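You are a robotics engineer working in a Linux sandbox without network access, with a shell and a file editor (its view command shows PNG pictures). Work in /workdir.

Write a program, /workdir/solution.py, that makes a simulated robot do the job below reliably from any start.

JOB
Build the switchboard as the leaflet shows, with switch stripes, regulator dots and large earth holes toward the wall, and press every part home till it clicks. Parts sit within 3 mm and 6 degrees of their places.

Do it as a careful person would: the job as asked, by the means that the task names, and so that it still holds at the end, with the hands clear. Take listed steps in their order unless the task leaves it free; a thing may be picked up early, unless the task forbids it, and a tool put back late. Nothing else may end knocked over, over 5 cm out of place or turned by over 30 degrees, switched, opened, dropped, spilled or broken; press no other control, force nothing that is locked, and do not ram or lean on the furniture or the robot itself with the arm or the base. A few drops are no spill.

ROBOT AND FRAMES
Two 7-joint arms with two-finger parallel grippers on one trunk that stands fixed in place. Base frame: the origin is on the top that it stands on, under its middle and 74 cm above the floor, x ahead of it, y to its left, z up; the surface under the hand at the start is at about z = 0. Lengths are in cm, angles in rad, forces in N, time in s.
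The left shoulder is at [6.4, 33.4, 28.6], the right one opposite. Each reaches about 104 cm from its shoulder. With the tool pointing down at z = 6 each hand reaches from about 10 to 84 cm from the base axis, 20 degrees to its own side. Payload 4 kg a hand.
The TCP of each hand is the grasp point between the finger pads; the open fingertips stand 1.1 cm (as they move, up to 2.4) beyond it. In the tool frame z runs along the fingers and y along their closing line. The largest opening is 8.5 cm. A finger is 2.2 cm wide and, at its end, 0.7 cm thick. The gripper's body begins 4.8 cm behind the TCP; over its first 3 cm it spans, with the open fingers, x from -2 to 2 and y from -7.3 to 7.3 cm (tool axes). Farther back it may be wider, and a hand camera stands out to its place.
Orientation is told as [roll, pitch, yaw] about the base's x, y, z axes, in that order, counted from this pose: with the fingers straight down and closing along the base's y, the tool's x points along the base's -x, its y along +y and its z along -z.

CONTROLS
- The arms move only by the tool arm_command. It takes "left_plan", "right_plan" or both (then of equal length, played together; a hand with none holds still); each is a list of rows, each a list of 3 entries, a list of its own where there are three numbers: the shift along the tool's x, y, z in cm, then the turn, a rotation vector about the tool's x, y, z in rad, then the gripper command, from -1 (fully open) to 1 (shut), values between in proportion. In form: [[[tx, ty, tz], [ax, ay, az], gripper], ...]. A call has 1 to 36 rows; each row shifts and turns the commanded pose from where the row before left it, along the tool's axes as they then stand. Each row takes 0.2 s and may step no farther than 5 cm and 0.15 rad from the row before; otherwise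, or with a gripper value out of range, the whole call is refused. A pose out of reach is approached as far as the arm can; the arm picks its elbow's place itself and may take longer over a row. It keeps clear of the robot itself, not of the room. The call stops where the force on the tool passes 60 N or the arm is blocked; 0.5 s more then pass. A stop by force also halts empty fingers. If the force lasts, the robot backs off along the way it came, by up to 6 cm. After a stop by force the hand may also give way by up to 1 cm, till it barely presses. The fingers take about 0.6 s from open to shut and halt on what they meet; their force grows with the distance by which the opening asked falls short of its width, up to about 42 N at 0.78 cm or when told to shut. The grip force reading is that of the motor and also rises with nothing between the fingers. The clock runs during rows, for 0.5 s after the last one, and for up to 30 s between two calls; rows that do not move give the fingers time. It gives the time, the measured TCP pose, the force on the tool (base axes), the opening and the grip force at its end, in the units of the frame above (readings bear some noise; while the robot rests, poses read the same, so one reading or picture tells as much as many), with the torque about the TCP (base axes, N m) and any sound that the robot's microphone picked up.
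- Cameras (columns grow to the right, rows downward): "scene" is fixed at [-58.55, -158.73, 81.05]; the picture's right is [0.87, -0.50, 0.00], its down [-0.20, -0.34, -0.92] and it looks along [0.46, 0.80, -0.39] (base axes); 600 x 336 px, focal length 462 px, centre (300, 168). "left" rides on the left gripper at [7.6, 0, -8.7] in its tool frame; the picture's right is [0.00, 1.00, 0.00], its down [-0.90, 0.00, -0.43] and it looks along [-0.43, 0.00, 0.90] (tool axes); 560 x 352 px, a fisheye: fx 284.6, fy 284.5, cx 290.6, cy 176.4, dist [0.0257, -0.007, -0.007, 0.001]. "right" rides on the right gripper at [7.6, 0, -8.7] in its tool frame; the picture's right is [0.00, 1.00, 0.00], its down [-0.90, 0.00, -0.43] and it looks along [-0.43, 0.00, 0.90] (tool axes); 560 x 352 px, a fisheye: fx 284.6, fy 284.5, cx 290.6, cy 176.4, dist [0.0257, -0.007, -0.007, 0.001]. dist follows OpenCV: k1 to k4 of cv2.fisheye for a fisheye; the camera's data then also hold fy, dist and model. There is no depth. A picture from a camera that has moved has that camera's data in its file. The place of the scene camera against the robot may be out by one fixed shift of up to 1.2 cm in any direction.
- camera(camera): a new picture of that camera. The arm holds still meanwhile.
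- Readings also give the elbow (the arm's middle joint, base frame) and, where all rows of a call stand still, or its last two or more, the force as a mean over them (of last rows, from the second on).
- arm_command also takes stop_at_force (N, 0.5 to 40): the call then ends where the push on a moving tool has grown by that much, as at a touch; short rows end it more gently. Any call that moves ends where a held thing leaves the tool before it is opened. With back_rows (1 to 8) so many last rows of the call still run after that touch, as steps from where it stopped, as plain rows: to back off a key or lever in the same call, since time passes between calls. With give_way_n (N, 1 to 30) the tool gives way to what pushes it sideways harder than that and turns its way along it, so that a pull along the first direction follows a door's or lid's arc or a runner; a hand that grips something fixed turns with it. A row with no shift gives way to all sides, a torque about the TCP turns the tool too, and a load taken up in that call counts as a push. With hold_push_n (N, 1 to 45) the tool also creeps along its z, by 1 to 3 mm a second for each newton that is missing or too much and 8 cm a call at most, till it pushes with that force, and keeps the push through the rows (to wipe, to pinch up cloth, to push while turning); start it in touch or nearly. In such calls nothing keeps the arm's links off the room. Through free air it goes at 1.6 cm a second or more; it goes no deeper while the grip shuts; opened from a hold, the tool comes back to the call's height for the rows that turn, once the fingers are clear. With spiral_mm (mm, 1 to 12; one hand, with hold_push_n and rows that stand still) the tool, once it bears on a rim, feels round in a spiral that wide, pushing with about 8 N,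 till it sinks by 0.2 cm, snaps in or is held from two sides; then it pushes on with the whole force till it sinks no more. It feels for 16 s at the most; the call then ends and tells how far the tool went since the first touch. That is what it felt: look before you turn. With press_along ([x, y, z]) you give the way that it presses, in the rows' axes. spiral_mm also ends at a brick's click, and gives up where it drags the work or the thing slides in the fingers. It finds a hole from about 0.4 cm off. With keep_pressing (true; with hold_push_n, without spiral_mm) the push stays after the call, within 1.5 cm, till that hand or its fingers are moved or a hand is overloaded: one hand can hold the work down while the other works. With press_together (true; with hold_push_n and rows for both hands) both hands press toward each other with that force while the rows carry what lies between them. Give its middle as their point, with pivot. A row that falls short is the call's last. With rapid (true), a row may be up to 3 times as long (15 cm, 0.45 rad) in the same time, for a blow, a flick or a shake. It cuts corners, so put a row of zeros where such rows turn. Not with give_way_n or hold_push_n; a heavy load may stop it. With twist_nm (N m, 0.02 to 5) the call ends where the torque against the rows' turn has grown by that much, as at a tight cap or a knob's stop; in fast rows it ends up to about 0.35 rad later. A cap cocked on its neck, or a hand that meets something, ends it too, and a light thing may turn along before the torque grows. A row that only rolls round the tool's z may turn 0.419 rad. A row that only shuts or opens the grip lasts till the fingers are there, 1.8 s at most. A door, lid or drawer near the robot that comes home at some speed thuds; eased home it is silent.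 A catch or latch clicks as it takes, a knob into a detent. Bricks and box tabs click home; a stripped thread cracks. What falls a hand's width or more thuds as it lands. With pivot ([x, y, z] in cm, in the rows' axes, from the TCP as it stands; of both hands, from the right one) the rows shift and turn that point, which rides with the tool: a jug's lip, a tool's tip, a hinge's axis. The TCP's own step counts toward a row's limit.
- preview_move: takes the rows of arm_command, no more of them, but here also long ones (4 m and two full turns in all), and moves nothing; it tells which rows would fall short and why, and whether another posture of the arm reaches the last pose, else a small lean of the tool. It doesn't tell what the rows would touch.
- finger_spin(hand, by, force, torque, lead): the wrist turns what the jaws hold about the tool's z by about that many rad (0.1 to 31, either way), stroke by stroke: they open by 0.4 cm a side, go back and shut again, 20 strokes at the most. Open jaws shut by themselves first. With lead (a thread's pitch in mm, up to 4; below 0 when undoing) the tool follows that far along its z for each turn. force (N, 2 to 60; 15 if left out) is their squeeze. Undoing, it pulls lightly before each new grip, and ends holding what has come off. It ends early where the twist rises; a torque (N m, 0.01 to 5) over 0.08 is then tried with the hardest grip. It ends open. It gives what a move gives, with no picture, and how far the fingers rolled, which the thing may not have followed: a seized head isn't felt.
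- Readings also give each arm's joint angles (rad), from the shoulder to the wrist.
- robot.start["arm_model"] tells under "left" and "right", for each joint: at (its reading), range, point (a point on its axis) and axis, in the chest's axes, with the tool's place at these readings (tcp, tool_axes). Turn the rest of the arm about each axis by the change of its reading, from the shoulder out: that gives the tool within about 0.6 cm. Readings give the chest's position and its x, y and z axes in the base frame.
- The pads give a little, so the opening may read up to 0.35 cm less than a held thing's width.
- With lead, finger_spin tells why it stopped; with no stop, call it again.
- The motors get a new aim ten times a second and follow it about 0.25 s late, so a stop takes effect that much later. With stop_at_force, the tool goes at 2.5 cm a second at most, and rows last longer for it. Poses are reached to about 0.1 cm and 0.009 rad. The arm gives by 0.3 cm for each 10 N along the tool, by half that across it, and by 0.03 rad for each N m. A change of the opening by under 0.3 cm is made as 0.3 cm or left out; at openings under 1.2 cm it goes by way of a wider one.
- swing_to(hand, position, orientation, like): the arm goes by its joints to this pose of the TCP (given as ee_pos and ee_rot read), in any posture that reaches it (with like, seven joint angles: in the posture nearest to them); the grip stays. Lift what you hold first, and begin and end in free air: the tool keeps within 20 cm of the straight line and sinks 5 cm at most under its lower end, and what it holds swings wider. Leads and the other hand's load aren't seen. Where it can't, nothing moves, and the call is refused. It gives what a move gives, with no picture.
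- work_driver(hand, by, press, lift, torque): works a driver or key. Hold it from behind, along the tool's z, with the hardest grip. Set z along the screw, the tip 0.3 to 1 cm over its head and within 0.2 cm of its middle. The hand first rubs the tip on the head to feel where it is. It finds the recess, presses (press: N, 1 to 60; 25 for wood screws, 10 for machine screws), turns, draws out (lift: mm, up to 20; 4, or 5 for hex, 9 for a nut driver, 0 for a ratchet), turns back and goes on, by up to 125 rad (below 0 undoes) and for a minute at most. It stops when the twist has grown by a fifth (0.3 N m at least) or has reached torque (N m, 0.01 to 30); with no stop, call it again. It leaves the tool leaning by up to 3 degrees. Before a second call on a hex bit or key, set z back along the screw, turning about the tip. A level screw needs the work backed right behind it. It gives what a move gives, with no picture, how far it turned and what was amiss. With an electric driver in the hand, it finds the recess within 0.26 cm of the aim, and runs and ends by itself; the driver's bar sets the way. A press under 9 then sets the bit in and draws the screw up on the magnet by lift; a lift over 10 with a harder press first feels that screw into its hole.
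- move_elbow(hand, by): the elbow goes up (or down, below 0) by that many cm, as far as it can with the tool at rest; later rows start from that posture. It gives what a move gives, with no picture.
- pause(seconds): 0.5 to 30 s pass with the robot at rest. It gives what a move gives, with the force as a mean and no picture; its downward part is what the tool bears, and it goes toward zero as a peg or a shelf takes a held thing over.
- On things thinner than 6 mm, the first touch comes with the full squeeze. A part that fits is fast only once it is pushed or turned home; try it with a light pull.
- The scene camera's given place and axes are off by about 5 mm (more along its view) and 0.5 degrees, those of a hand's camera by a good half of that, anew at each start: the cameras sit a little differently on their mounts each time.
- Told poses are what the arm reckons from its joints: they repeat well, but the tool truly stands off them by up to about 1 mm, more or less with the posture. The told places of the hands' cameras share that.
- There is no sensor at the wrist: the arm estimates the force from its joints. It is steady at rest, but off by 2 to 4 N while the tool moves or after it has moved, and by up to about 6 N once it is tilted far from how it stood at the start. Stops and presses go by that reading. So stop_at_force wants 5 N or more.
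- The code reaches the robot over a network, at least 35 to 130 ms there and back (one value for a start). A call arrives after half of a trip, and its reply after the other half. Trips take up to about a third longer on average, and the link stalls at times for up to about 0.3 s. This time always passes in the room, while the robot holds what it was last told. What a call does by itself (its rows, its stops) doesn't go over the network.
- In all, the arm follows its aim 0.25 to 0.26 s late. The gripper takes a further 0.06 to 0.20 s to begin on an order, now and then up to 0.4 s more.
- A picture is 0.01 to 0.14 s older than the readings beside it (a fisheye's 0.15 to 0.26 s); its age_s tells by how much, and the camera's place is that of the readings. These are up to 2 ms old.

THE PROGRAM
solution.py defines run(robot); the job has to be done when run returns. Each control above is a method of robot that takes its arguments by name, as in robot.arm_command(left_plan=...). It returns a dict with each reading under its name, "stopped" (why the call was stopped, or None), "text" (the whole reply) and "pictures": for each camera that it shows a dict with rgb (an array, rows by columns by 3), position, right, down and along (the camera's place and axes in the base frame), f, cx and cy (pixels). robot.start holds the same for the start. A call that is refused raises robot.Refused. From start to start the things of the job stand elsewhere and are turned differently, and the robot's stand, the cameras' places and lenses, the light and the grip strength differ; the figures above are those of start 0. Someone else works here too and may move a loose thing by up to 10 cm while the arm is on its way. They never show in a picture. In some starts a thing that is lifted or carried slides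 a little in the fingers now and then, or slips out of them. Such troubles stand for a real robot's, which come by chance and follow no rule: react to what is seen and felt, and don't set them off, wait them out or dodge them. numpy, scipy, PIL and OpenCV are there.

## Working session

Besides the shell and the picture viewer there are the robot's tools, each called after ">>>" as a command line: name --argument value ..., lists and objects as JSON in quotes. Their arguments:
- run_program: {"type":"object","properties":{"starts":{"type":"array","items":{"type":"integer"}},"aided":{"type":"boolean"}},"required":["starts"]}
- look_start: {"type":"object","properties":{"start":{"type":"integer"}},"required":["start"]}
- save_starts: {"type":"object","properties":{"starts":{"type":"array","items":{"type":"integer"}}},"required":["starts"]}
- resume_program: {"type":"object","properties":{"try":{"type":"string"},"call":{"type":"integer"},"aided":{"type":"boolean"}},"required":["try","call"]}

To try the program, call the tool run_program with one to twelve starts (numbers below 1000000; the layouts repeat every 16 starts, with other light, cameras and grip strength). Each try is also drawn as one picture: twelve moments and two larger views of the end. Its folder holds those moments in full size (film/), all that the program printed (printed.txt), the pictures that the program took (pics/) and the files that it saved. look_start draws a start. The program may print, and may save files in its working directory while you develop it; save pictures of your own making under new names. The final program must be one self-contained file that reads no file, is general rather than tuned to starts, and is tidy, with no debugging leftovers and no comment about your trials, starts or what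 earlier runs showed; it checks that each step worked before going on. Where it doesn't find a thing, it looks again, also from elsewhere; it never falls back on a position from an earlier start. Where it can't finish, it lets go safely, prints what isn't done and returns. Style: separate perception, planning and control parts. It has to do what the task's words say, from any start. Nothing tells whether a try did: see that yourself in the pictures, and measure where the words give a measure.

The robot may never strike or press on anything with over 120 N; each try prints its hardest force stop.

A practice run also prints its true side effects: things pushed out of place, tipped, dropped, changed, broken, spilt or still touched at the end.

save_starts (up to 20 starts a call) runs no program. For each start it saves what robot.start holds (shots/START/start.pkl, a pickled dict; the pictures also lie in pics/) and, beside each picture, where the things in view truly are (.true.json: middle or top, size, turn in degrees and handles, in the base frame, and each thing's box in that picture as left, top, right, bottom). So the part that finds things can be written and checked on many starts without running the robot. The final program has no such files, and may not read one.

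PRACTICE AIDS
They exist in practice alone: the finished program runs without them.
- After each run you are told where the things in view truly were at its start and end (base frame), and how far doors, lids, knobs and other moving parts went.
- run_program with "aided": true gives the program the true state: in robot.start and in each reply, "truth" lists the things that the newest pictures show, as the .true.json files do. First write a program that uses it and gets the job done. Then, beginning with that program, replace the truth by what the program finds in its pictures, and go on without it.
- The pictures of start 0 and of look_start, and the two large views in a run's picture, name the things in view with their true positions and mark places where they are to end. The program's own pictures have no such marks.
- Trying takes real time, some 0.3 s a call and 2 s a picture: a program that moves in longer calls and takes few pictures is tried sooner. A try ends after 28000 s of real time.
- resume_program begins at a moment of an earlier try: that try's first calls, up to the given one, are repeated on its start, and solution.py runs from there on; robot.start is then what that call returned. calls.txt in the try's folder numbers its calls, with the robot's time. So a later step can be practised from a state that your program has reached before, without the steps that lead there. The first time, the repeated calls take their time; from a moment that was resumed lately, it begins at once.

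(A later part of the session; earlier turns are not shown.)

View /workdir/v/a.png

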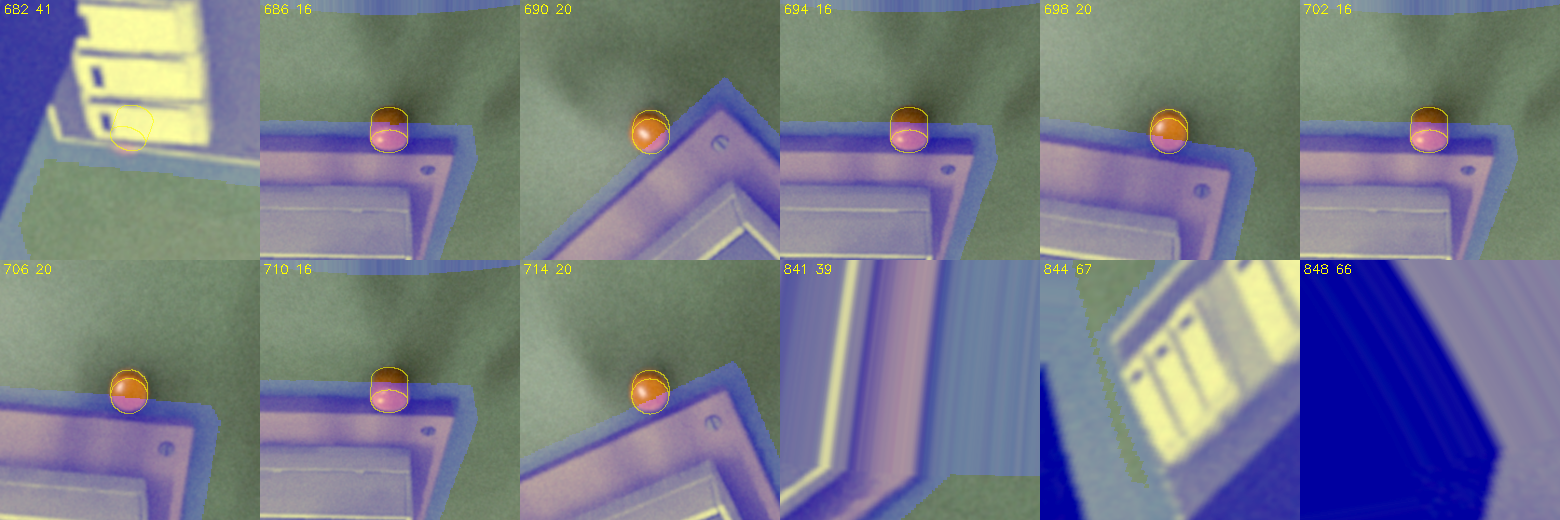

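```bash
cd /workdir; wc -l src/*.py dev/*; cat src/a_head.py src/b_product.py src/bb_robot.py
```

```text
     119 src/a_head.py
     195 src/b_product.py
     136 src/bb_robot.py
     154 src/c_picture.py
     139 src/d_fit.py
     153 src/e_sight.py
     403 src/f_scene.py
     158 src/g_space.py
     289 src/h_plan.py
     102 src/i_arm.py
     353 src/j_job.py
      27 dev/base.py
       1 dev/boards.pkl
       2 dev/boards2.pkl
       5 dev/build.py
      21 dev/conf.py
      10 dev/conf2.py
      21 dev/crops.py
     101 dev/debug.py
       6 dev/ed.py
      58 dev/exp.py
      22 dev/holds.py
      20 dev/ident.py
       6 dev/leaflets.pkl
       3 dev/lg.sh
      42 dev/lib.py
      56 dev/measure_board.py
       9 dev/mont.py
       1 dev/mount0.pkl
      31 dev/mv.py
       6 dev/offline.sh
      27 dev/pole.py
      21 dev/pole2.py
       9 dev/seehold.py
   11311 dev/stats.npy
      39 dev/stats.py
      12 dev/t1.py
      12 dev/t10.py
       6 dev/t11.py
      15 dev/t2.py
      28 dev/t3.py
      24 dev/t4.py
      19 dev/t5.py
      42 dev/t6.py
      11 dev/t7.py
      22 dev/t8.py
      27 dev/t9.py
      54 dev/t_find.py
      23 dev/x_drop.py
   14351 total
"""Builds the modular switchboard with two arms and their hand cameras.

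Sections: geometry, the product, perception, planning, control, the job.
Lengths are in cm, angles in rad, forces in N. A pose is a 4 x 4 matrix.
"""
import itertools
import re
import warnings
from dataclasses import dataclass, field, replace

import cv2
import numpy as np
from scipy import ndimage
from scipy.optimize import linear_sum_assignment
from scipy.sparse.csgraph import dijkstra
from scipy.spatial import ConvexHull
from scipy.spatial.distance import cdist
from scipy.spatial.transform import Rotation

# ======================================================================================
# Geometry
# ======================================================================================

X, Y, Z = np.eye(3)
POINTING_DOWN = np.diag([-1.0, 1.0, -1.0])


class Trouble(Exception):
    """A step did not work; the job looks again and tries anew."""


def unit(v):
    return v / np.maximum(np.linalg.norm(v, axis=-1, keepdims=True), 1e-9)


def turn(vector):
    return Rotation.from_rotvec(vector).as_matrix()


def turn_vector(matrix):
    return Rotation.from_matrix(matrix).as_rotvec()


def pose(position=(0, 0, 0), axes=np.eye(3)):
    result = np.eye(4)
    result[:3, :3], result[:3, 3] = axes, position
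    return result


def flat_pose(x, y, z, yaw):
    c, s = np.cos(yaw), np.sin(yaw)
    return np.array([[c, -s, 0, x], [s, c, 0, y], [0, 0, 1, z], [0, 0, 0, 1.0]])


def inverse(a):
    return pose(-a[:3, :3].T @ a[:3, 3], a[:3, :3].T)


def place(a, points):
    return np.asarray(points, float) @ a[:3, :3].T + a[:3, 3]


def shifted(a, shift):
    result = np.array(a)
    result[..., :3, 3] += shift
    return result


def yaw_of(a):
    return np.arctan2(a[1, 0], a[0, 0])


def apart(a, b):
    """Horizontal distance between two points."""
    return float(np.hypot(a[0] - b[0], a[1] - b[1]))


def pose_gap(a, b):
    return np.linalg.norm(a[:3, 3] - b[:3, 3]), np.linalg.norm(turn_vector(a[:3, :3].T @ b[:3, :3]))


def tool_axes(yaw, tilt=0.0):
    """Tool axes with the camera toward yaw; a tilt above 0 lifts the camera."""
    return turn(Z * (yaw + np.pi)) @ turn(Y * tilt) @ POINTING_DOWN


def grid(*axes):
    return np.stack(np.meshgrid(*axes, indexing="ij"), -1).reshape(-1, len(axes)).astype(float)


@dataclass
class Box:
    frame: np.ndarray
    half: np.ndarray

    @staticmethod
    def between(frame, low, high):
        low, high = np.array(low, float), np.array(high, float)
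        return Box(frame @ pose((low + high) / 2), (high - low) / 2)

    def corners(self, margin=0.0):
        return place(self.frame, grid([-1, 1], [-1, 1], [-1, 1]) * (self.half + margin))

    def distance(self, points):
        excess = np.abs((points - self.frame[:3, 3]) @ self.frame[:3, :3]) - self.half
        outside = np.maximum(excess, 0)
        return np.sqrt((outside * outside).sum(-1)) + np.minimum(excess.max(-1), 0)


def line_distance(points, start, end):
    line, offset = end - start, points - start
    share = np.clip((offset * line).sum(-1) / (line * line).sum(-1), 0, 1)
    return np.linalg.norm(offset - share[..., None] * line, axis=-1)


def balls_along(start, end, count, radius):
    """Balls as rows of x, y, z and radius."""
    centres = np.linspace(start, end, count, axis=-2)
    return np.concatenate([centres, np.full(centres.shape[:-1] + (1,), radius)], -1)


# ======================================================================================
# The product
# ======================================================================================
# A part's frame has its origin under its foot, z out of its face and y toward the end
# that belongs at the wall. The board's frame lies on its top, with y toward the wall.

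TABLE, DARK, WHITE, GREY, RED, ORANGE = range(6)


def oblong(width, length, z, y=0.0):
    corners = np.array([[-1, -1], [1, -1], [1, 1], [-1, 1]]) * [width / 2, length / 2] + [0, y]
    return np.column_stack([corners, np.broadcast_to(z, 4)])


def disc(diameter, z, x=0.0, y=0.0):
    angle = (np.arange(16) + 0.5) * np.pi / 8
    radius = diameter / 2
    return np.column_stack([x + radius * np.cos(angle), y + radius * np.sin(angle), np.full(16, z)])


class Shape:
    """A stack of convex solids, each given as (material, rings of corners, marks on top).

    Faces that look alike form one patch; patch 0 is the background. A smooth shape has no edges but its outline.
    """

    def __init__(self, *solids, smooth=False):
        faces, self.materials, self.smooth = [], [TABLE], smooth

        def add_patch(polygons, material, span):
            faces.extend((polygon, len(self.materials), span) for polygon in polygons)
            self.materials.append(material)

        for material, rings, marks in solids:
            span = rings[0][:, 2].min(), rings[-1][:, 2].max()
            add_patch([rings[0][::-1]], material, span)
            for low, high in zip(rings, rings[1:]):
                sides = [np.array([low[i - 1], low[i], high[i], high[i - 1]]) for i in range(len(low))]
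                for group in [sides] if len(sides) > 4 else [[side] for side in sides]:
                    add_patch(group, material, span)
            add_patch([rings[-1]], material, span)
            for mark_material, ring in marks:
                add_patch([ring], mark_material, span)
        polygons, self.patches, self.spans = zip(*faces)
        self.patches, self.spans, self.materials = map(np.array, (self.patches, self.spans, self.materials))
        self.corners = np.concatenate(polygons)
        ends = np.cumsum([len(polygon) for polygon in polygons])
        self.faces = [np.arange(end - len(polygon), end) for polygon, end in zip(polygons, ends)]
        self.next_corner = np.concatenate([np.roll(face, -1) for face in self.faces])
        self.face_of_corner = np.repeat(np.arange(len(polygons)), [len(face) for face in self.faces])
        self.normals = np.array([unit(np.cross(p[1] - p[0], p[2] - p[1])) for p in polygons])
        self.middles = np.array([polygon.mean(0) for polygon in polygons])
        self.low, self.high = self.corners.min(0), self.corners.max(0)
        self.centre = (self.low + self.high) / 2

    def box(self, at):
        return Box.between(at, self.low, self.high)

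    def facing(self, eye):
        return ((eye - self.middles) * self.normals).sum(1) > 0

    def resting(self, down):
        """The pose on a level surface after tipping onto the side in this direction."""
        planes = ConvexHull(self.corners).equations
        rate = planes[:, :3] @ down
        way = -(planes[:, :3] @ self.centre + planes[:, 3]) / np.where(rate > 1e-6, rate, np.nan)
        plane = planes[np.nanargmin(way)]
        rough = turn(np.cross(down, -Z) * np.pi / 2 if down[2] == 0 else Y * np.pi * (down[2] > 0))
        axes = turn(np.cross(rough @ plane[:3], -Z)) @ rough
        return pose([*-(axes @ self.centre)[:2], -plane[3]], axes)


@dataclass(eq=False)
class Kind:
    """What is known about one sort of part."""
    name: str
    family: str
    shape: Shape
    symmetry: int           # turns about z that look alike; 0 for a round part
    grip_height: float      # where the pads hold it
    press_height: float     # where the fingertips press it
    press_opening: float = 0.0
    grip_offset: float = 0.0
    sink: float = 2.0       # its way down from the first touch to home
    least_entry: float = 0.55
    entry_force: float = 20.0

    def __post_init__(self):
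        self.grip_point = np.array([self.grip_offset, 0, self.grip_height])
        downs = [-Z, X, -X] + [Y, -Y, Z] * (self.symmetry > 0)
        if self.press_opening:   # upside down, it leans on its stud and an edge
            downs += [Z + 0.6 * side for side in [Y, -Y] + [X, -X] * (self.family == "wide")]
        self.rests = [self.shape.resting(down) for down in downs]

    def grip_width(self, axis):
        return COVER_BAR if self.family == "cover" else float(self.shape.high[axis] - self.shape.low[axis])

    def alike(self):
        """The turns of the part's frame that leave the part as it is."""
        return [flat_pose(0, 0, 0, yaw) for yaw in np.linspace(0, 2 * np.pi, self.symmetry or 12, endpoint=False)]


FACE = 2.9
COVER_BAR = 2.8


def module(width, plate, marks=(), *extras):
    body = [oblong(width - 0.55, 3.75, 0), oblong(width - 0.25, 4.0, 0.3), oblong(width - 0.25, 4.0, 2.05)]
    return Shape((DARK, body, ()), (plate, [oblong(width, 4.5, 2.05), oblong(width - 0.1, 4.38, FACE)], marks), *extras)


def switch(name, rocker, stripe):
    def sloped(ring):
        return ring + np.outer(0.33 + 0.085 * ring[:, 1], Z)

    foot = oblong(1.8, 3.66, FACE)
    solid = rocker, [foot, sloped(foot)], [(stripe, sloped(oblong(1.0, 0.4, FACE, 1.25)))]
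    return Kind(name, "narrow", module(2.2, WHITE, (), solid), 1, 2.47, FACE + 0.33)


def stud(material, diameter, height, z=FACE):
    return material, [disc(diameter, z), disc(diameter, z + height)], ()


def cap(material, diameter, height):
    return Shape((material, [disc(diameter, 0), disc(diameter - 0.08, height)], ()), smooth=True)


def dots(*spots):
    return [(DARK, disc(diameter, FACE, x, y)) for x, y, diameter in spots]


WHITE_SWITCH = switch("white switch", WHITE, DARK)
RED_SWITCH = switch("red switch", RED, WHITE)
BLANK = Kind("blank", "narrow", module(2.2, GREY), 2, 2.47, FACE)
INDICATOR = Kind("indicator", "narrow", module(2.2, WHITE, (), stud(WHITE, 0.95, 0.7)), 2, 2.47, FACE, 1.8)
OUTLET = Kind("outlet", "wide", module(4.5, WHITE, dots(
    (0, 1.2, 0.84), (-0.85, -0.15, 0.54), (0.85, -0.15, 0.54), (-0.96, -1.2, 0.6), (0.96, -1.2, 0.6))), 1, 2.47, FACE)
REGULATOR = Kind("regulator", "wide", module(4.5, WHITE, dots(*[
    (1.8 * np.sin(angle), 1.8 * np.cos(angle), 0.37 + 0.08 * angle) for angle in np.linspace(-1.75, 1.75, 5)]),
    stud(DARK, 0.6, 1.0)), 1, 2.47, FACE, 1.8)
LENS = Kind("lens", "cap", cap(ORANGE, 1.72, 1.3), 0, 1.15, 1.4,
            sink=0.7, least_entry=0.3, entry_force=6)
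KNOB = Kind("regulator grip", "cap", cap(DARK, 2.68, 1.5), 0, 1.2, 1.6,
            sink=0.95, least_entry=0.4, entry_force=6)
SMALL_KINDS = [WHITE_SWITCH, RED_SWITCH, BLANK, INDICATOR, OUTLET, REGULATOR, LENS, KNOB]


def cover_shape():
    def bar(width, length, x, y):
        return WHITE, [oblong(width, length, z, y) + X * x for z in (0, 0.7)], ()

    return Shape(bar(18.6, COVER_BAR, 0, 0), bar(18.6, 2.1, 0, 7.15), bar(18.6, 2.1, 0, -7.15),
                 bar(2.1, 16.4, 10.35, 0), bar(2.1, 16.4, -10.35, 0))


COVER = Kind("cover", "cover", cover_shape(), 2, 1.1, 0.7, grip_offset=1.15, sink=1.35, least_entry=0.3, entry_force=6)

PITCH, ROW, BOARD_TOP, BATTEN = 2.3, 3.75, 5.2, 1.6


@dataclass(eq=False)
class Seat:
    """Where a part belongs: its column, its row (1 is at the wall) and its foot over the board's top."""
    kind: Kind
    column: float
    row: int
    foot: float = -2.0

    def pose(self, board):
        return board @ pose((self.column * PITCH, self.row * ROW, self.foot))


# The leaflet's steps, in its order.
SEATS = [
    Seat(WHITE_SWITCH, -3.5, 1), Seat(WHITE_SWITCH, -2.5, 1), Seat(WHITE_SWITCH, -1.5, 1), Seat(BLANK, -0.5, 1),
    Seat(WHITE_SWITCH, 0.5, 1), Seat(WHITE_SWITCH, 1.5, 1), Seat(REGULATOR, 3, 1),
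    Seat(OUTLET, -3, -1), Seat(RED_SWITCH, -1.5, -1), Seat(INDICATOR, -0.5, -1),
    Seat(BLANK, 0.5, -1), Seat(RED_SWITCH, 1.5, -1), Seat(OUTLET, 3, -1),
    Seat(LENS, -0.5, -1, 0.9), Seat(KNOB, 3, 1, 0.9),
    Seat(COVER, 0, 0, 0.0),
]


def board_shape():
    slots = [(DARK, oblong(seat.kind.shape.high[0] * 2 - 0.12, 4.09, 0, seat.row * ROW) + X * seat.column * PITCH)
             for seat in SEATS if seat.foot < 0]
    rim = [oblong(22.2, 15.8, -0.01), oblong(22.2, 15.8, 0)]
    return Shape((WHITE, rim, [(GREY, oblong(21.78, 15.4, 0)), *slots]))


BOARD = board_shape()
LEAFLET_WIDTH, LEAFLET_HEIGHT, LEAFLET_LEAN = 42.3, 31.0, 1.075


# ======================================================================================
# The robot's shape and kinematics
# ======================================================================================

SIDES = ("left", "right")
WIDEST = 8.5
LINK_RADIUS = 5.0
MAST_BALLS = np.concatenate([balls_along([0, 0, 1], [0, 0, 5.5], 3, 5.1), [[-15, 0, 87, 11]]])
MAST_BOXES = [Box.between(pose(), (-13.5, -3.6, 8.8), (8.5, 3.6, 12.9)),
              Box.between(pose((-1.3, 0, 12), turn(Y * -0.23)), (-3.8, -3, 0), (3.2, 3, 80))]


def fingertip(opening):
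    """How far the fingertips stand beyond the TCP."""
    return np.sqrt(32.66 - (opening / 2 - 0.5) ** 2) - 3.29


def hand_balls(opening, narrowest):
    """The hand in the tool's frame, for all openings between these two."""
    inner, tip = opening / 2, fingertip(narrowest)
    half = [(x, inner + out, tip - back, 0) for x in (-1.1, 0, 1.1) for out, back in ((0, 0), (0.7, 0), (1.4, 0.6))]
    half += [(x, inner + 0.7, tip - back, 0.8) for x in (-0.45, 0.45) for back in (1.3, 2.4, 3.5)]
    half += [(0, inner + 1.2, tip - 5.5, 2.1), (0, inner / 2 + 3.4, -5.4, 2.1), (0, 5.4, -7.5, 2.2),
             (0, 2, -7, 2.3), (5.8, 2.6, -15.2, 2.6)]
    middle = [(8.1, 0, -9.9, 2.4), (5, 0, -11.5, 2.2), (-3.8, 0, -10.2, 2.6)]
    return np.concatenate([half, np.array(half) * [1, -1, 1, 1], middle, balls_along(Z * -12.5, Z * -31, 6, 4.4)])


def finger_boxes(tool, opening):
    """What the fingers hide from their own camera."""
    inner, tip = opening / 2, fingertip(opening)
    spans = [(1.1, inner, inner + 1.45, tip - 4, tip), (1.9, inner, inner + 3.2, tip - 6.5, tip - 3.7),
             (1.9, inner / 2, 7.5, -8, min(-4.2, tip - 7.5))]
    return [Box.between(tool @ flat_pose(0, 0, 0, yaw), (-x, near, back), (x, far, front))
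            for yaw in (0, np.pi) for x, near, far, back, front in spans]


def joint_turns(angles, axis):
    """Rotation matrices about y (axis 1) or z (axis 2)."""
    first, second = (axis + 1) % 3, (axis + 2) % 3
    result = np.zeros(np.shape(angles) + (3, 3))
    result[..., axis, axis] = 1
    result[..., first, first] = result[..., second, second] = np.cos(angles)
    result[..., second, first] = np.sin(angles)
    result[..., first, second] = -result[..., second, first]
    return result


def chain(angles):
    """The rotation of joints that turn about z, y, z and so on."""
    result = joint_turns(angles[0], 2)
    for index, angle in enumerate(angles[1:]):
        result = result @ joint_turns(angle, 1 + index % 2)
    return result


def wrapped(angle):
    return (angle + np.pi) % (2 * np.pi) - np.pi


class Kinematics:
    """One arm, measured from the robot's model of it stretched straight up."""
    SWIVELS = np.array([0, 0.45, -0.45, 0.95, -0.95, 1.5, -1.5])

    def __init__(self, model, chest):
        points, axes = np.array(model["point"]) + chest, unit(np.array(model["axis"]))
        tool = pose(np.array(model["tcp"]) + chest, Rotation.from_matrix(np.transpose(model["tool_axes"])).as_matrix())
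        for index in reversed(range(7)):
            undo = pose(points[index], turn(-axes[index] * model["at"][index])) @ pose(-points[index])
            points[index + 1:], axes[index + 1:] = place(undo, points[index + 1:]), axes[index + 1:] @ undo[:3, :3].T
            tool = undo @ tool
        self.signs = np.sign((axes * [Z, Y, Z, Y, Z, Y, Z]).sum(1))
        self.limits = np.array(model["range"]).T
        self.shoulder = np.r_[points[0, :2], points[1, 2]]
        self.upper_arm = np.array([0, points[2, 1] - points[0, 1], points[3, 2] - points[1, 2]])
        self.forearm = np.array([0, points[4, 1] - points[2, 1], points[5, 2] - points[3, 2]])
        self.hand_length = tool[2, 3] - points[5, 2]
        self.tool_axes = tool[:3, :3]
        self.column = balls_along(self.shoulder * [1, 1, 0.05], self.shoulder, 8, LINK_RADIUS + 0.3)

    def forward(self, joints):
        """Elbow, wrist and tool pose for any array of postures."""
        angles = np.moveaxis(joints * self.signs, -1, 0)
        upper = chain(angles[:2])
        lower = upper @ chain(angles[2:4])
        hand = lower @ chain(angles[4:])
        elbow = self.shoulder + upper @ self.upper_arm
        wrist = elbow + lower @ self.forearm
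        tool = np.zeros(elbow.shape[:-1] + (4, 4))
        tool[..., :3, :3], tool[..., 3, 3] = hand @ self.tool_axes, 1
        tool[..., :3, 3] = wrist + hand[..., 2] * self.hand_length
        return elbow, wrist, tool

    def links(self, elbow, wrist):
        shoulder = np.broadcast_to(self.shoulder, elbow.shape)
        return np.concatenate([balls_along(shoulder, elbow, 9, LINK_RADIUS + 0.4)[..., 1:, :],
                               balls_along(elbow, wrist, 7, LINK_RADIUS)[..., 1:, :]], -2)

    def balls(self, joints, opening):
        """The whole arm in one posture."""
        elbow, wrist, tool = self.forward(joints)
        hand = hand_balls(opening, opening)
        hand = np.column_stack([place(tool, hand[:, :3]), hand[:, 3]])
        return np.concatenate([self.column, self.links(elbow, wrist), hand[hand[:, 3] > 0]])

    def postures(self, tools):
        """All elbow-up postures for each tool pose, and how awkward each is (infinite if impossible)."""
        (_, first, upper), (_, second, lower), swivel = self.upper_arm, self.forearm, self.SWIVELS
        hand = tools[:, None, :3, :3] @ self.tool_axes.T
        wrist = tools[:, None, :3, 3] - hand[..., 2] * self.hand_length - self.shoulder
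        excess = (wrist ** 2).sum(-1) - self.upper_arm @ self.upper_arm - self.forearm @ self.forearm
        with np.errstate(invalid="ignore", divide="ignore"):
            a, b = 2 * upper * lower, 2 * first * lower * np.sin(swivel)
            bend = np.arctan2(b, a) + np.arccos((excess - 2 * first * second * np.cos(swivel)) / np.hypot(a, b))
            local = self.upper_arm + chain([swivel, bend]) @ self.forearm
            radius = np.hypot(wrist[..., 0], wrist[..., 1])
            heading = np.arctan2(wrist[..., 1], wrist[..., 0]) - np.arcsin(local[..., 1] / radius)
            lean = (np.arctan2(np.sqrt(radius ** 2 - local[..., 1] ** 2), wrist[..., 2])
                    - np.arctan2(local[..., 0], local[..., 2]))
            rest = np.swapaxes(chain([heading, lean, swivel, bend]), -1, -2) @ hand
            angles = np.stack(np.broadcast_arrays(
                heading, lean, swivel, bend, np.arctan2(rest[..., 1, 2], rest[..., 0, 2]),
                np.arccos(np.clip(rest[..., 2, 2], -1, 1)), np.arctan2(rest[..., 2, 1], -rest[..., 2, 0])), -1)
        flipped = angles * [1, 1, 1, 1, 1, -1, 1] + np.array([0, 0, 0, 0, np.pi, 0, np.pi])
        joints = np.nan_to_num(wrapped(np.concatenate([angles, flipped], 1)) * self.signs, nan=np.pi)
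        room = np.minimum(joints - self.limits[0], self.limits[1] - joints).min(-1)
        size = np.abs(joints)
        cost = 2 * size[..., 2] + 3 * ramp(room, 0.25, 0) + 5 * ramp(size[..., 3], 0.75, 0.3)
        cost += 3 * ramp(size[..., 4], 1.6, 3) + 3 * ramp(size[..., 0], 2.0, 3)
        return joints, np.where((room > 0.05) & (size[..., 3] > 0.3), cost, np.inf)


def swing_time(first, second):
    return 0.8 + 2.9 * np.abs(first - second).max(-1)
```

```bash
cd /workdir; cat src/c_picture.py src/d_fit.py
```

```text
# ======================================================================================
# Perception: pictures
# ======================================================================================

@dataclass
class Picture:
    """A picture with its projection. The camera's frame is right, down, along."""
    rgb: np.ndarray
    usable: np.ndarray
    frame: np.ndarray
    focal: np.ndarray
    centre: np.ndarray
    fisheye: np.ndarray = None
    robot: tuple = ()     # balls that stand for the robot's body

    @staticmethod
    def from_reply(data, mount=np.eye(4)):
        rgb = np.asarray(data["rgb"], np.float32)
        axes = Rotation.from_matrix(np.array([data["right"], data["down"], data["along"]], float).T)
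        picture = Picture(rgb, np.ones(rgb.shape[:2], np.uint8), pose(data["position"], axes.as_matrix()) @ mount,
                          np.array([data["f"], data.get("fy", data["f"])], float), np.array([data["cx"], data["cy"]]))
        if data.get("model") == "fisheye":
            picture.fisheye = np.r_[np.array(data["dist"], float)[::-1], 1]
            picture.usable[:] = 0
            cv2.circle(picture.usable, tuple(picture.centre.astype(int).tolist()), 312, 1, -1)
        return picture

    @property
    def eye(self):
        return self.frame[:3, 3]

    def project(self, points, frame=None):
        frame = self.frame if frame is None else frame
        local = (points - frame[:3, 3]) @ frame[:3, :3]
        if self.fisheye is None:
            return self.centre + self.focal * local[..., :2] / np.maximum(local[..., 2:], 1e-3)
        radius = np.maximum(np.hypot(local[..., 0], local[..., 1]), 1e-9)
        angle = np.minimum(np.arctan2(radius, local[..., 2]), 1.45)
        bent = angle * np.polyval(self.fisheye, angle * angle)
        return self.centre + self.focal * local[..., :2] * (bent / radius)[..., None]

    def rays(self, pixels):
        flat = (np.asarray(pixels, float) - self.centre) / self.focal
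        if self.fisheye is None:
            return np.concatenate([flat, np.ones_like(flat[..., :1])], -1) @ self.frame[:3, :3].T
        angle = bent = np.maximum(np.linalg.norm(flat, axis=-1, keepdims=True), 1e-9)
        for _ in range(4):
            angle = bent / np.polyval(self.fisheye, angle * angle)
        return np.concatenate([flat * np.sin(angle) / bent, np.cos(angle)], -1) @ self.frame[:3, :3].T

    def on_plane(self, pixels, height):
        rays = self.rays(pixels)
        return self.eye + rays * (height - self.eye[2]) / np.minimum(rays[..., 2:], -1e-3)

    def shows(self, pixels):
        return sample(self.usable, pixels, cv2.INTER_NEAREST) > 0

    def close_up(self, point, radius, scale=None):
        """The neighbourhood of a point as a plain camera aimed at it would see it; scale is in px per cm."""
        distance = np.linalg.norm(point - self.eye)
        native = self.focal[0] / distance
        scale = scale or float(np.clip(native, 9, min(24, 280 / radius)))
        along = (point - self.eye) / distance
        right = unit(np.cross(self.frame[:3, 1], along))
        half = int(radius * scale)
        view = Picture(None, None, pose(self.eye, np.column_stack([right, np.cross(along, right), along])),
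                       np.full(2, scale * distance), np.full(2, float(half)))
        steps = np.arange(2 * half + 1)
        pixels = self.project(self.eye + view.rays(np.dstack(np.meshgrid(steps, steps))))
        smooth = cv2.GaussianBlur(self.rgb, (0, 0), 0.4 * native / scale) if native > 1.4 * scale else self.rgb
        view.rgb = np.maximum(sample(smooth, pixels, cv2.INTER_CUBIC, cv2.BORDER_REPLICATE), 0)
        view.usable = sample(self.usable, pixels, cv2.INTER_NEAREST)
        return view

    def paint_box(self, image, box, value, margin=0.0):
        corners = box.corners(margin)
        first, second = np.triu_indices(8, 1)
        share = np.linspace(0, 1, 9)[:, None, None]
        points = (corners[first] * share + corners[second] * (1 - share)).reshape(-1, 3)
        points = points[(points - self.eye) @ self.frame[:3, 2] > 0.5]
        if len(points) > 2:
            hull = cv2.convexHull(np.clip(self.project(points), -3000, 3000).round().astype(np.int32))
            cv2.fillConvexPoly(image, hull, value)

    def paint_ball(self, image, ball, value):
        offset = ball[:3] - self.eye
        distance = np.linalg.norm(offset)
        if distance > ball[3] and offset @ self.frame[:3, 2] > -0.1 * distance:
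            side = unit(np.cross(offset, [0.31, 0.57, 0.76]))
            rim = disc(2 * ball[3], 0)[:, :2] @ [side, np.cross(side, offset / distance)]
            cv2.fillConvexPoly(image, cv2.convexHull(self.project(ball[:3] + rim).round().astype(np.int32)), value)

    def hide(self, boxes, margin=0.0):
        for box in boxes:
            self.paint_box(self.usable, box, 0, margin)

    def labels(self, shape, at):
        """For each pixel the patch of the shape that it shows, with the shape at this pose."""
        image = np.zeros(self.usable.shape, np.uint8)
        corners = np.clip(self.project(place(at, shape.corners)), -2000, 2000)
        corners = (corners * 16).round().astype(np.int32)
        eye = place(inverse(at), self.eye)
        depth = np.maximum(shape.spans[:, 0] - eye[2], eye[2] - shape.spans[:, 1])
        order = np.lexsort((shape.normals[:, 2].round(2), -depth))
        for face in order[shape.facing(eye)[order]]:
            cv2.fillConvexPoly(image, corners[shape.faces[face]], int(shape.patches[face]), cv2.LINE_8, 4)
        return image


def sample(image, pixels, method=cv2.INTER_LINEAR, border=cv2.BORDER_CONSTANT):
    flat = np.clip(pixels, -1e4, 1e4).astype(np.float32).reshape(-1, 2)
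    values = cv2.remap(image, np.resize(flat, (len(flat) // 1000 + 1, 1000, 2)), None, method, borderMode=border)
    return values.reshape((-1,) + image.shape[2:])[:len(flat)].reshape(pixels.shape[:-1] + image.shape[2:])


def colour_features(rgb):
    """Log brightness, and the red and blue shares against green."""
    logs = np.log(rgb + 6.0)
    return np.stack([logs.mean(-1), logs[..., 0] - logs[..., 1], logs[..., 2] - logs[..., 1]], -1)


def ramp(value, zero, one):
    return np.clip((value - zero) / (one - zero), 0, 1)


def greenness(features):
    """How much greener than grey a colour is; low for wood, floor and all parts."""
    red, blue = features[..., 1], features[..., 2]
    return np.minimum(-(red + blue) / 2, 0.06 - 1.2 * red)


def peak(response, steps):
    """The place and height of each row's maximum, between the samples."""
    rows = np.arange(len(response))
    best = np.clip(response.argmax(1), 1, len(steps) - 2)
    before, top, after = response[rows, best - 1], response[rows, best], response[rows, best + 1]
    between = np.clip(0.5 * (before - after) / np.minimum(before - 2 * top + after, -1e-6), -1, 1)
    return steps[best] + between * (steps[1] - steps[0]), np.where(top >= np.maximum(before, after), top, 0)


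def edge_pixels(picture, points, along, frame=None):
    """Pixels of points on edges, with each edge's normal in the picture."""
    pixels = picture.project(points, frame)
    tangents = unit(picture.project(points + 0.01 * along, frame) - pixels)
    return pixels, np.column_stack([-tangents[:, 1], tangents[:, 0]])


def profiles(image, pixels, normals, steps):
    """The picture's values across edges, averaged along them a little."""
    across = pixels[:, None] + steps[:, None] * normals[:, None]
    along = np.column_stack([normals[:, 1], -normals[:, 0]])[:, None]
    return sum(sample(image, across + side * along, cv2.INTER_CUBIC) for side in (-1, 0, 1)) / 3


# ======================================================================================
# Perception: fitting the parts' shapes
# ======================================================================================

def patch_colours(view, shape, labels):
    count = len(shape.materials)
    inner = cv2.erode(labels, np.ones((3, 3))) == cv2.dilate(labels, np.ones((3, 3)))
    weights = (view.usable * np.where(inner, 1.0, 0.02)).ravel()
    sums = [np.bincount(labels.ravel(), weights * view.rgb[..., channel].ravel(), count) for channel in range(3)]
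    return np.column_stack(sums) / (np.bincount(labels.ravel(), weights, count)[:, None] + 1e-6)


def match_edges(view, shape, at, reach):
    """Seeks the shape's visible edges in the view, up to reach pixels from where they should be.

    Gives points of the shape, their edges' normals, where they were found, and how clearly.
    """
    labels = view.labels(shape, at)
    colours = patch_colours(view, shape, labels)
    first = np.flatnonzero(shape.facing(place(inverse(at), view.eye))[shape.face_of_corner])
    lines = shape.corners[shape.next_corner[first]] - shape.corners[first]
    counts = np.ceil(np.linalg.norm(lines, axis=1) / 0.3).astype(int)
    edge = np.repeat(np.arange(len(first)), counts)
    share = (np.arange(len(edge)) - (np.cumsum(counts) - counts)[edge] + 0.5) / counts[edge]
    points = shape.corners[first[edge]] + lines[edge] * share[:, None]
    pixels, normals = edge_pixels(view, place(at, points), unit(lines[edge]) @ at[:3, :3].T)
    inside, outside = (sample(labels, pixels + side * normals, cv2.INTER_NEAREST) for side in (-1.3, 1.3))
    own = inside == shape.patches[shape.face_of_corner[first[edge]]]
    keep = (outside < inside) & (outside == 0 if shape.smooth else own)
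    keep &= view.shows(pixels + 2 * normals) & view.shows(pixels - 2 * normals)
    points, pixels, normals, inside, outside = (a[keep] for a in (points, pixels, normals, inside, outside))
    if not len(points):
        return points, normals, pixels, np.zeros(0)
    steps = np.arange(-reach - 1.5, reach + 1.6, 0.5)
    values = profiles(view.rgb, pixels, normals, steps)
    contrast = np.where(outside[:, None] == 0, values[:, -2:].mean(1), colours[outside]) - colours[inside]
    response = ((values[:, 4:] - values[:, :-4]) * unit(contrast)[:, None]).sum(-1)
    offsets, strength = peak(response * (1 - 0.4 * (steps[2:-2] / (reach + 0.5)) ** 2), steps[2:-2])
    clarity = ramp(np.minimum(strength, np.linalg.norm(contrast, axis=1)), 6, 40)
    return points, normals, pixels + offsets[:, None] * normals, clarity


def adjust(views, shape, poses, count, reaches):
    """Finds count unknowns, each expected within about 1, so that the shape's edges meet those in the views.

    poses(unknowns) gives the shape's pose for each view.
    """
    unknowns = np.zeros(count)
    for reach in reaches:
        matches = [match_edges(view, shape, at, reach) for view, at in zip(views, poses(unknowns))]
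        clarity = np.concatenate([match[3] for match in matches])

        def misses(trial):
            return np.concatenate([((view.project(place(at, points)) - found) * normals).sum(1)
                                   for view, at, (points, normals, found, _) in zip(views, poses(trial), matches)])

        miss = misses(unknowns)
        slopes = np.column_stack([(misses(unknowns + step) - miss) / 0.01 for step in 0.01 * np.eye(count)])
        step = np.zeros(count)
        for softness in reach * np.array([1, 0.6, 0.4, 0.3]):
            weighted = slopes.T * clarity / (1 + ((miss + slopes @ step) / softness) ** 2)
            step = -np.linalg.solve(weighted @ slopes + np.eye(count), weighted @ miss + unknowns)
        unknowns = unknowns + step
    return unknowns


def nudge(amounts):
    return pose(amounts[:3], turn(amounts[3:]))


def refine(view, shape, start, axes, freedom, reaches=(3, 2, 1.5, 1.5)):
    """The pose at which the shape fits; freedom is how far it may be off along and about these axes."""
    pivot = pose(place(start, shape.centre), axes)
    spread = np.diag(freedom)[np.flatnonzero(freedom)]

    def poses(unknowns):
        return [pivot @ nudge(unknowns @ spread) @ inverse(pivot) @ start]

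    return poses(adjust([view], shape, poses, len(spread), reaches))[0]


def agreement(view, shape, at):
    """The share of the shape's visible edges that the view shows in their place."""
    points, normals, found, clarity = match_edges(view, shape, at, 3)
    miss = ((view.project(place(at, points)) - found) * normals).sum(1)
    return float((ramp(clarity, 0, 0.3) * ramp(np.abs(miss), 1.6, 0.6)).sum() / (len(points) + 3))


def calibrate(pictures, board):
    """The board's pose and the error of the camera's mount, from several pictures of the empty board."""
    views = [picture.close_up(board[:3, 3], 16) for picture in pictures]
    spread = np.diag([1, 1, 0, 0, 0, 0.05])[[0, 1, 5]]

    def solution(unknowns):
        return board @ nudge(unknowns[:3] @ spread), nudge(unknowns[3:] * np.repeat([0.12, 0.001], 3))

    def poses(unknowns):
        at, mount = solution(unknowns)
        return [picture.frame @ inverse(mount) @ inverse(picture.frame) @ at for picture in pictures]

    best = adjust(views, BOARD, poses, 9, (8, 6, 4, 3, 2, 1.5, 1.5))
    return *solution(best), np.median([agreement(view, BOARD, at) for view, at in zip(views, poses(best))])


def measure_hold(picture, tool, kind, hold):
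    """The part's pose in the tool's frame as the picture shows it between the fingers, and how well it fits.

    A part may have sunk in the fingers; less often it has shifted along them or tipped.
    """
    shape, meant = kind.shape, tool @ hold
    if kind is not COVER:
        picture = replace(picture, usable=np.ones_like(picture.usable))
    centre, radius = place(meant, shape.centre), min(float(np.linalg.norm(shape.high - shape.centre)) + 1.8, 11)
    view, coarse = picture.close_up(centre, radius), picture.close_up(centre, radius, 9)
    axes = flat_pose(0, 0, 0, np.arctan2(-tool[0, 1], tool[1, 1]))[:3, :3]
    pivot = pose(place(tool, Z * 1.9), axes)
    freedom = [0.012, 0.03, 0.1, 0.004, 0.012 * (not shape.smooth), 0.005]
    changes = [(0, sunk, 0) for sunk in (0, 0.3, 0.6)]
    if not shape.smooth:
        changes += [(shift, 0, 0) for shift in (-1.2, -0.8, -0.4, 0.4, 0.8, 1.2)]
        changes += [(0, sunk, pitch) for sunk in (0, 0.4) for pitch in (-0.3, -0.12, 0.12, 0.3)]
    fits = []
    for shift, sunk, pitch in changes:
        at = pivot @ pose((shift, 0, -sunk), turn(pitch * Y)) @ inverse(pivot) @ meant
        at = refine(view, shape, refine(coarse, shape, at, axes, freedom, (3, 2)), axes, freedom)
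        fit = agreement(view, shape, at)
        surprise = 0.15 * ramp(apart(place(at, shape.centre), centre), 0, 0.35) + 0.6 * pose_gap(at, meant)[1]
        surprise += 0.05 * sunk
        fits.append((fit - surprise, inverse(tool) @ at, fit))
    return max(fits, key=lambda fit: fit[0])[1:]


def measure_seated(picture, kind, home):
    """How the part stands against its place, as a pose in that place's frame, and how well it fits."""
    view = picture.close_up(place(home, kind.shape.centre), 16 if kind is COVER else 5)
    at = refine(view, kind.shape, home, home[:3, :3], [0.2, 0.2, 0.3, 0.02, 0.02, 0.03], (4, 3, 2, 1.5))
    return inverse(home) @ at, agreement(view, kind.shape, at)
```

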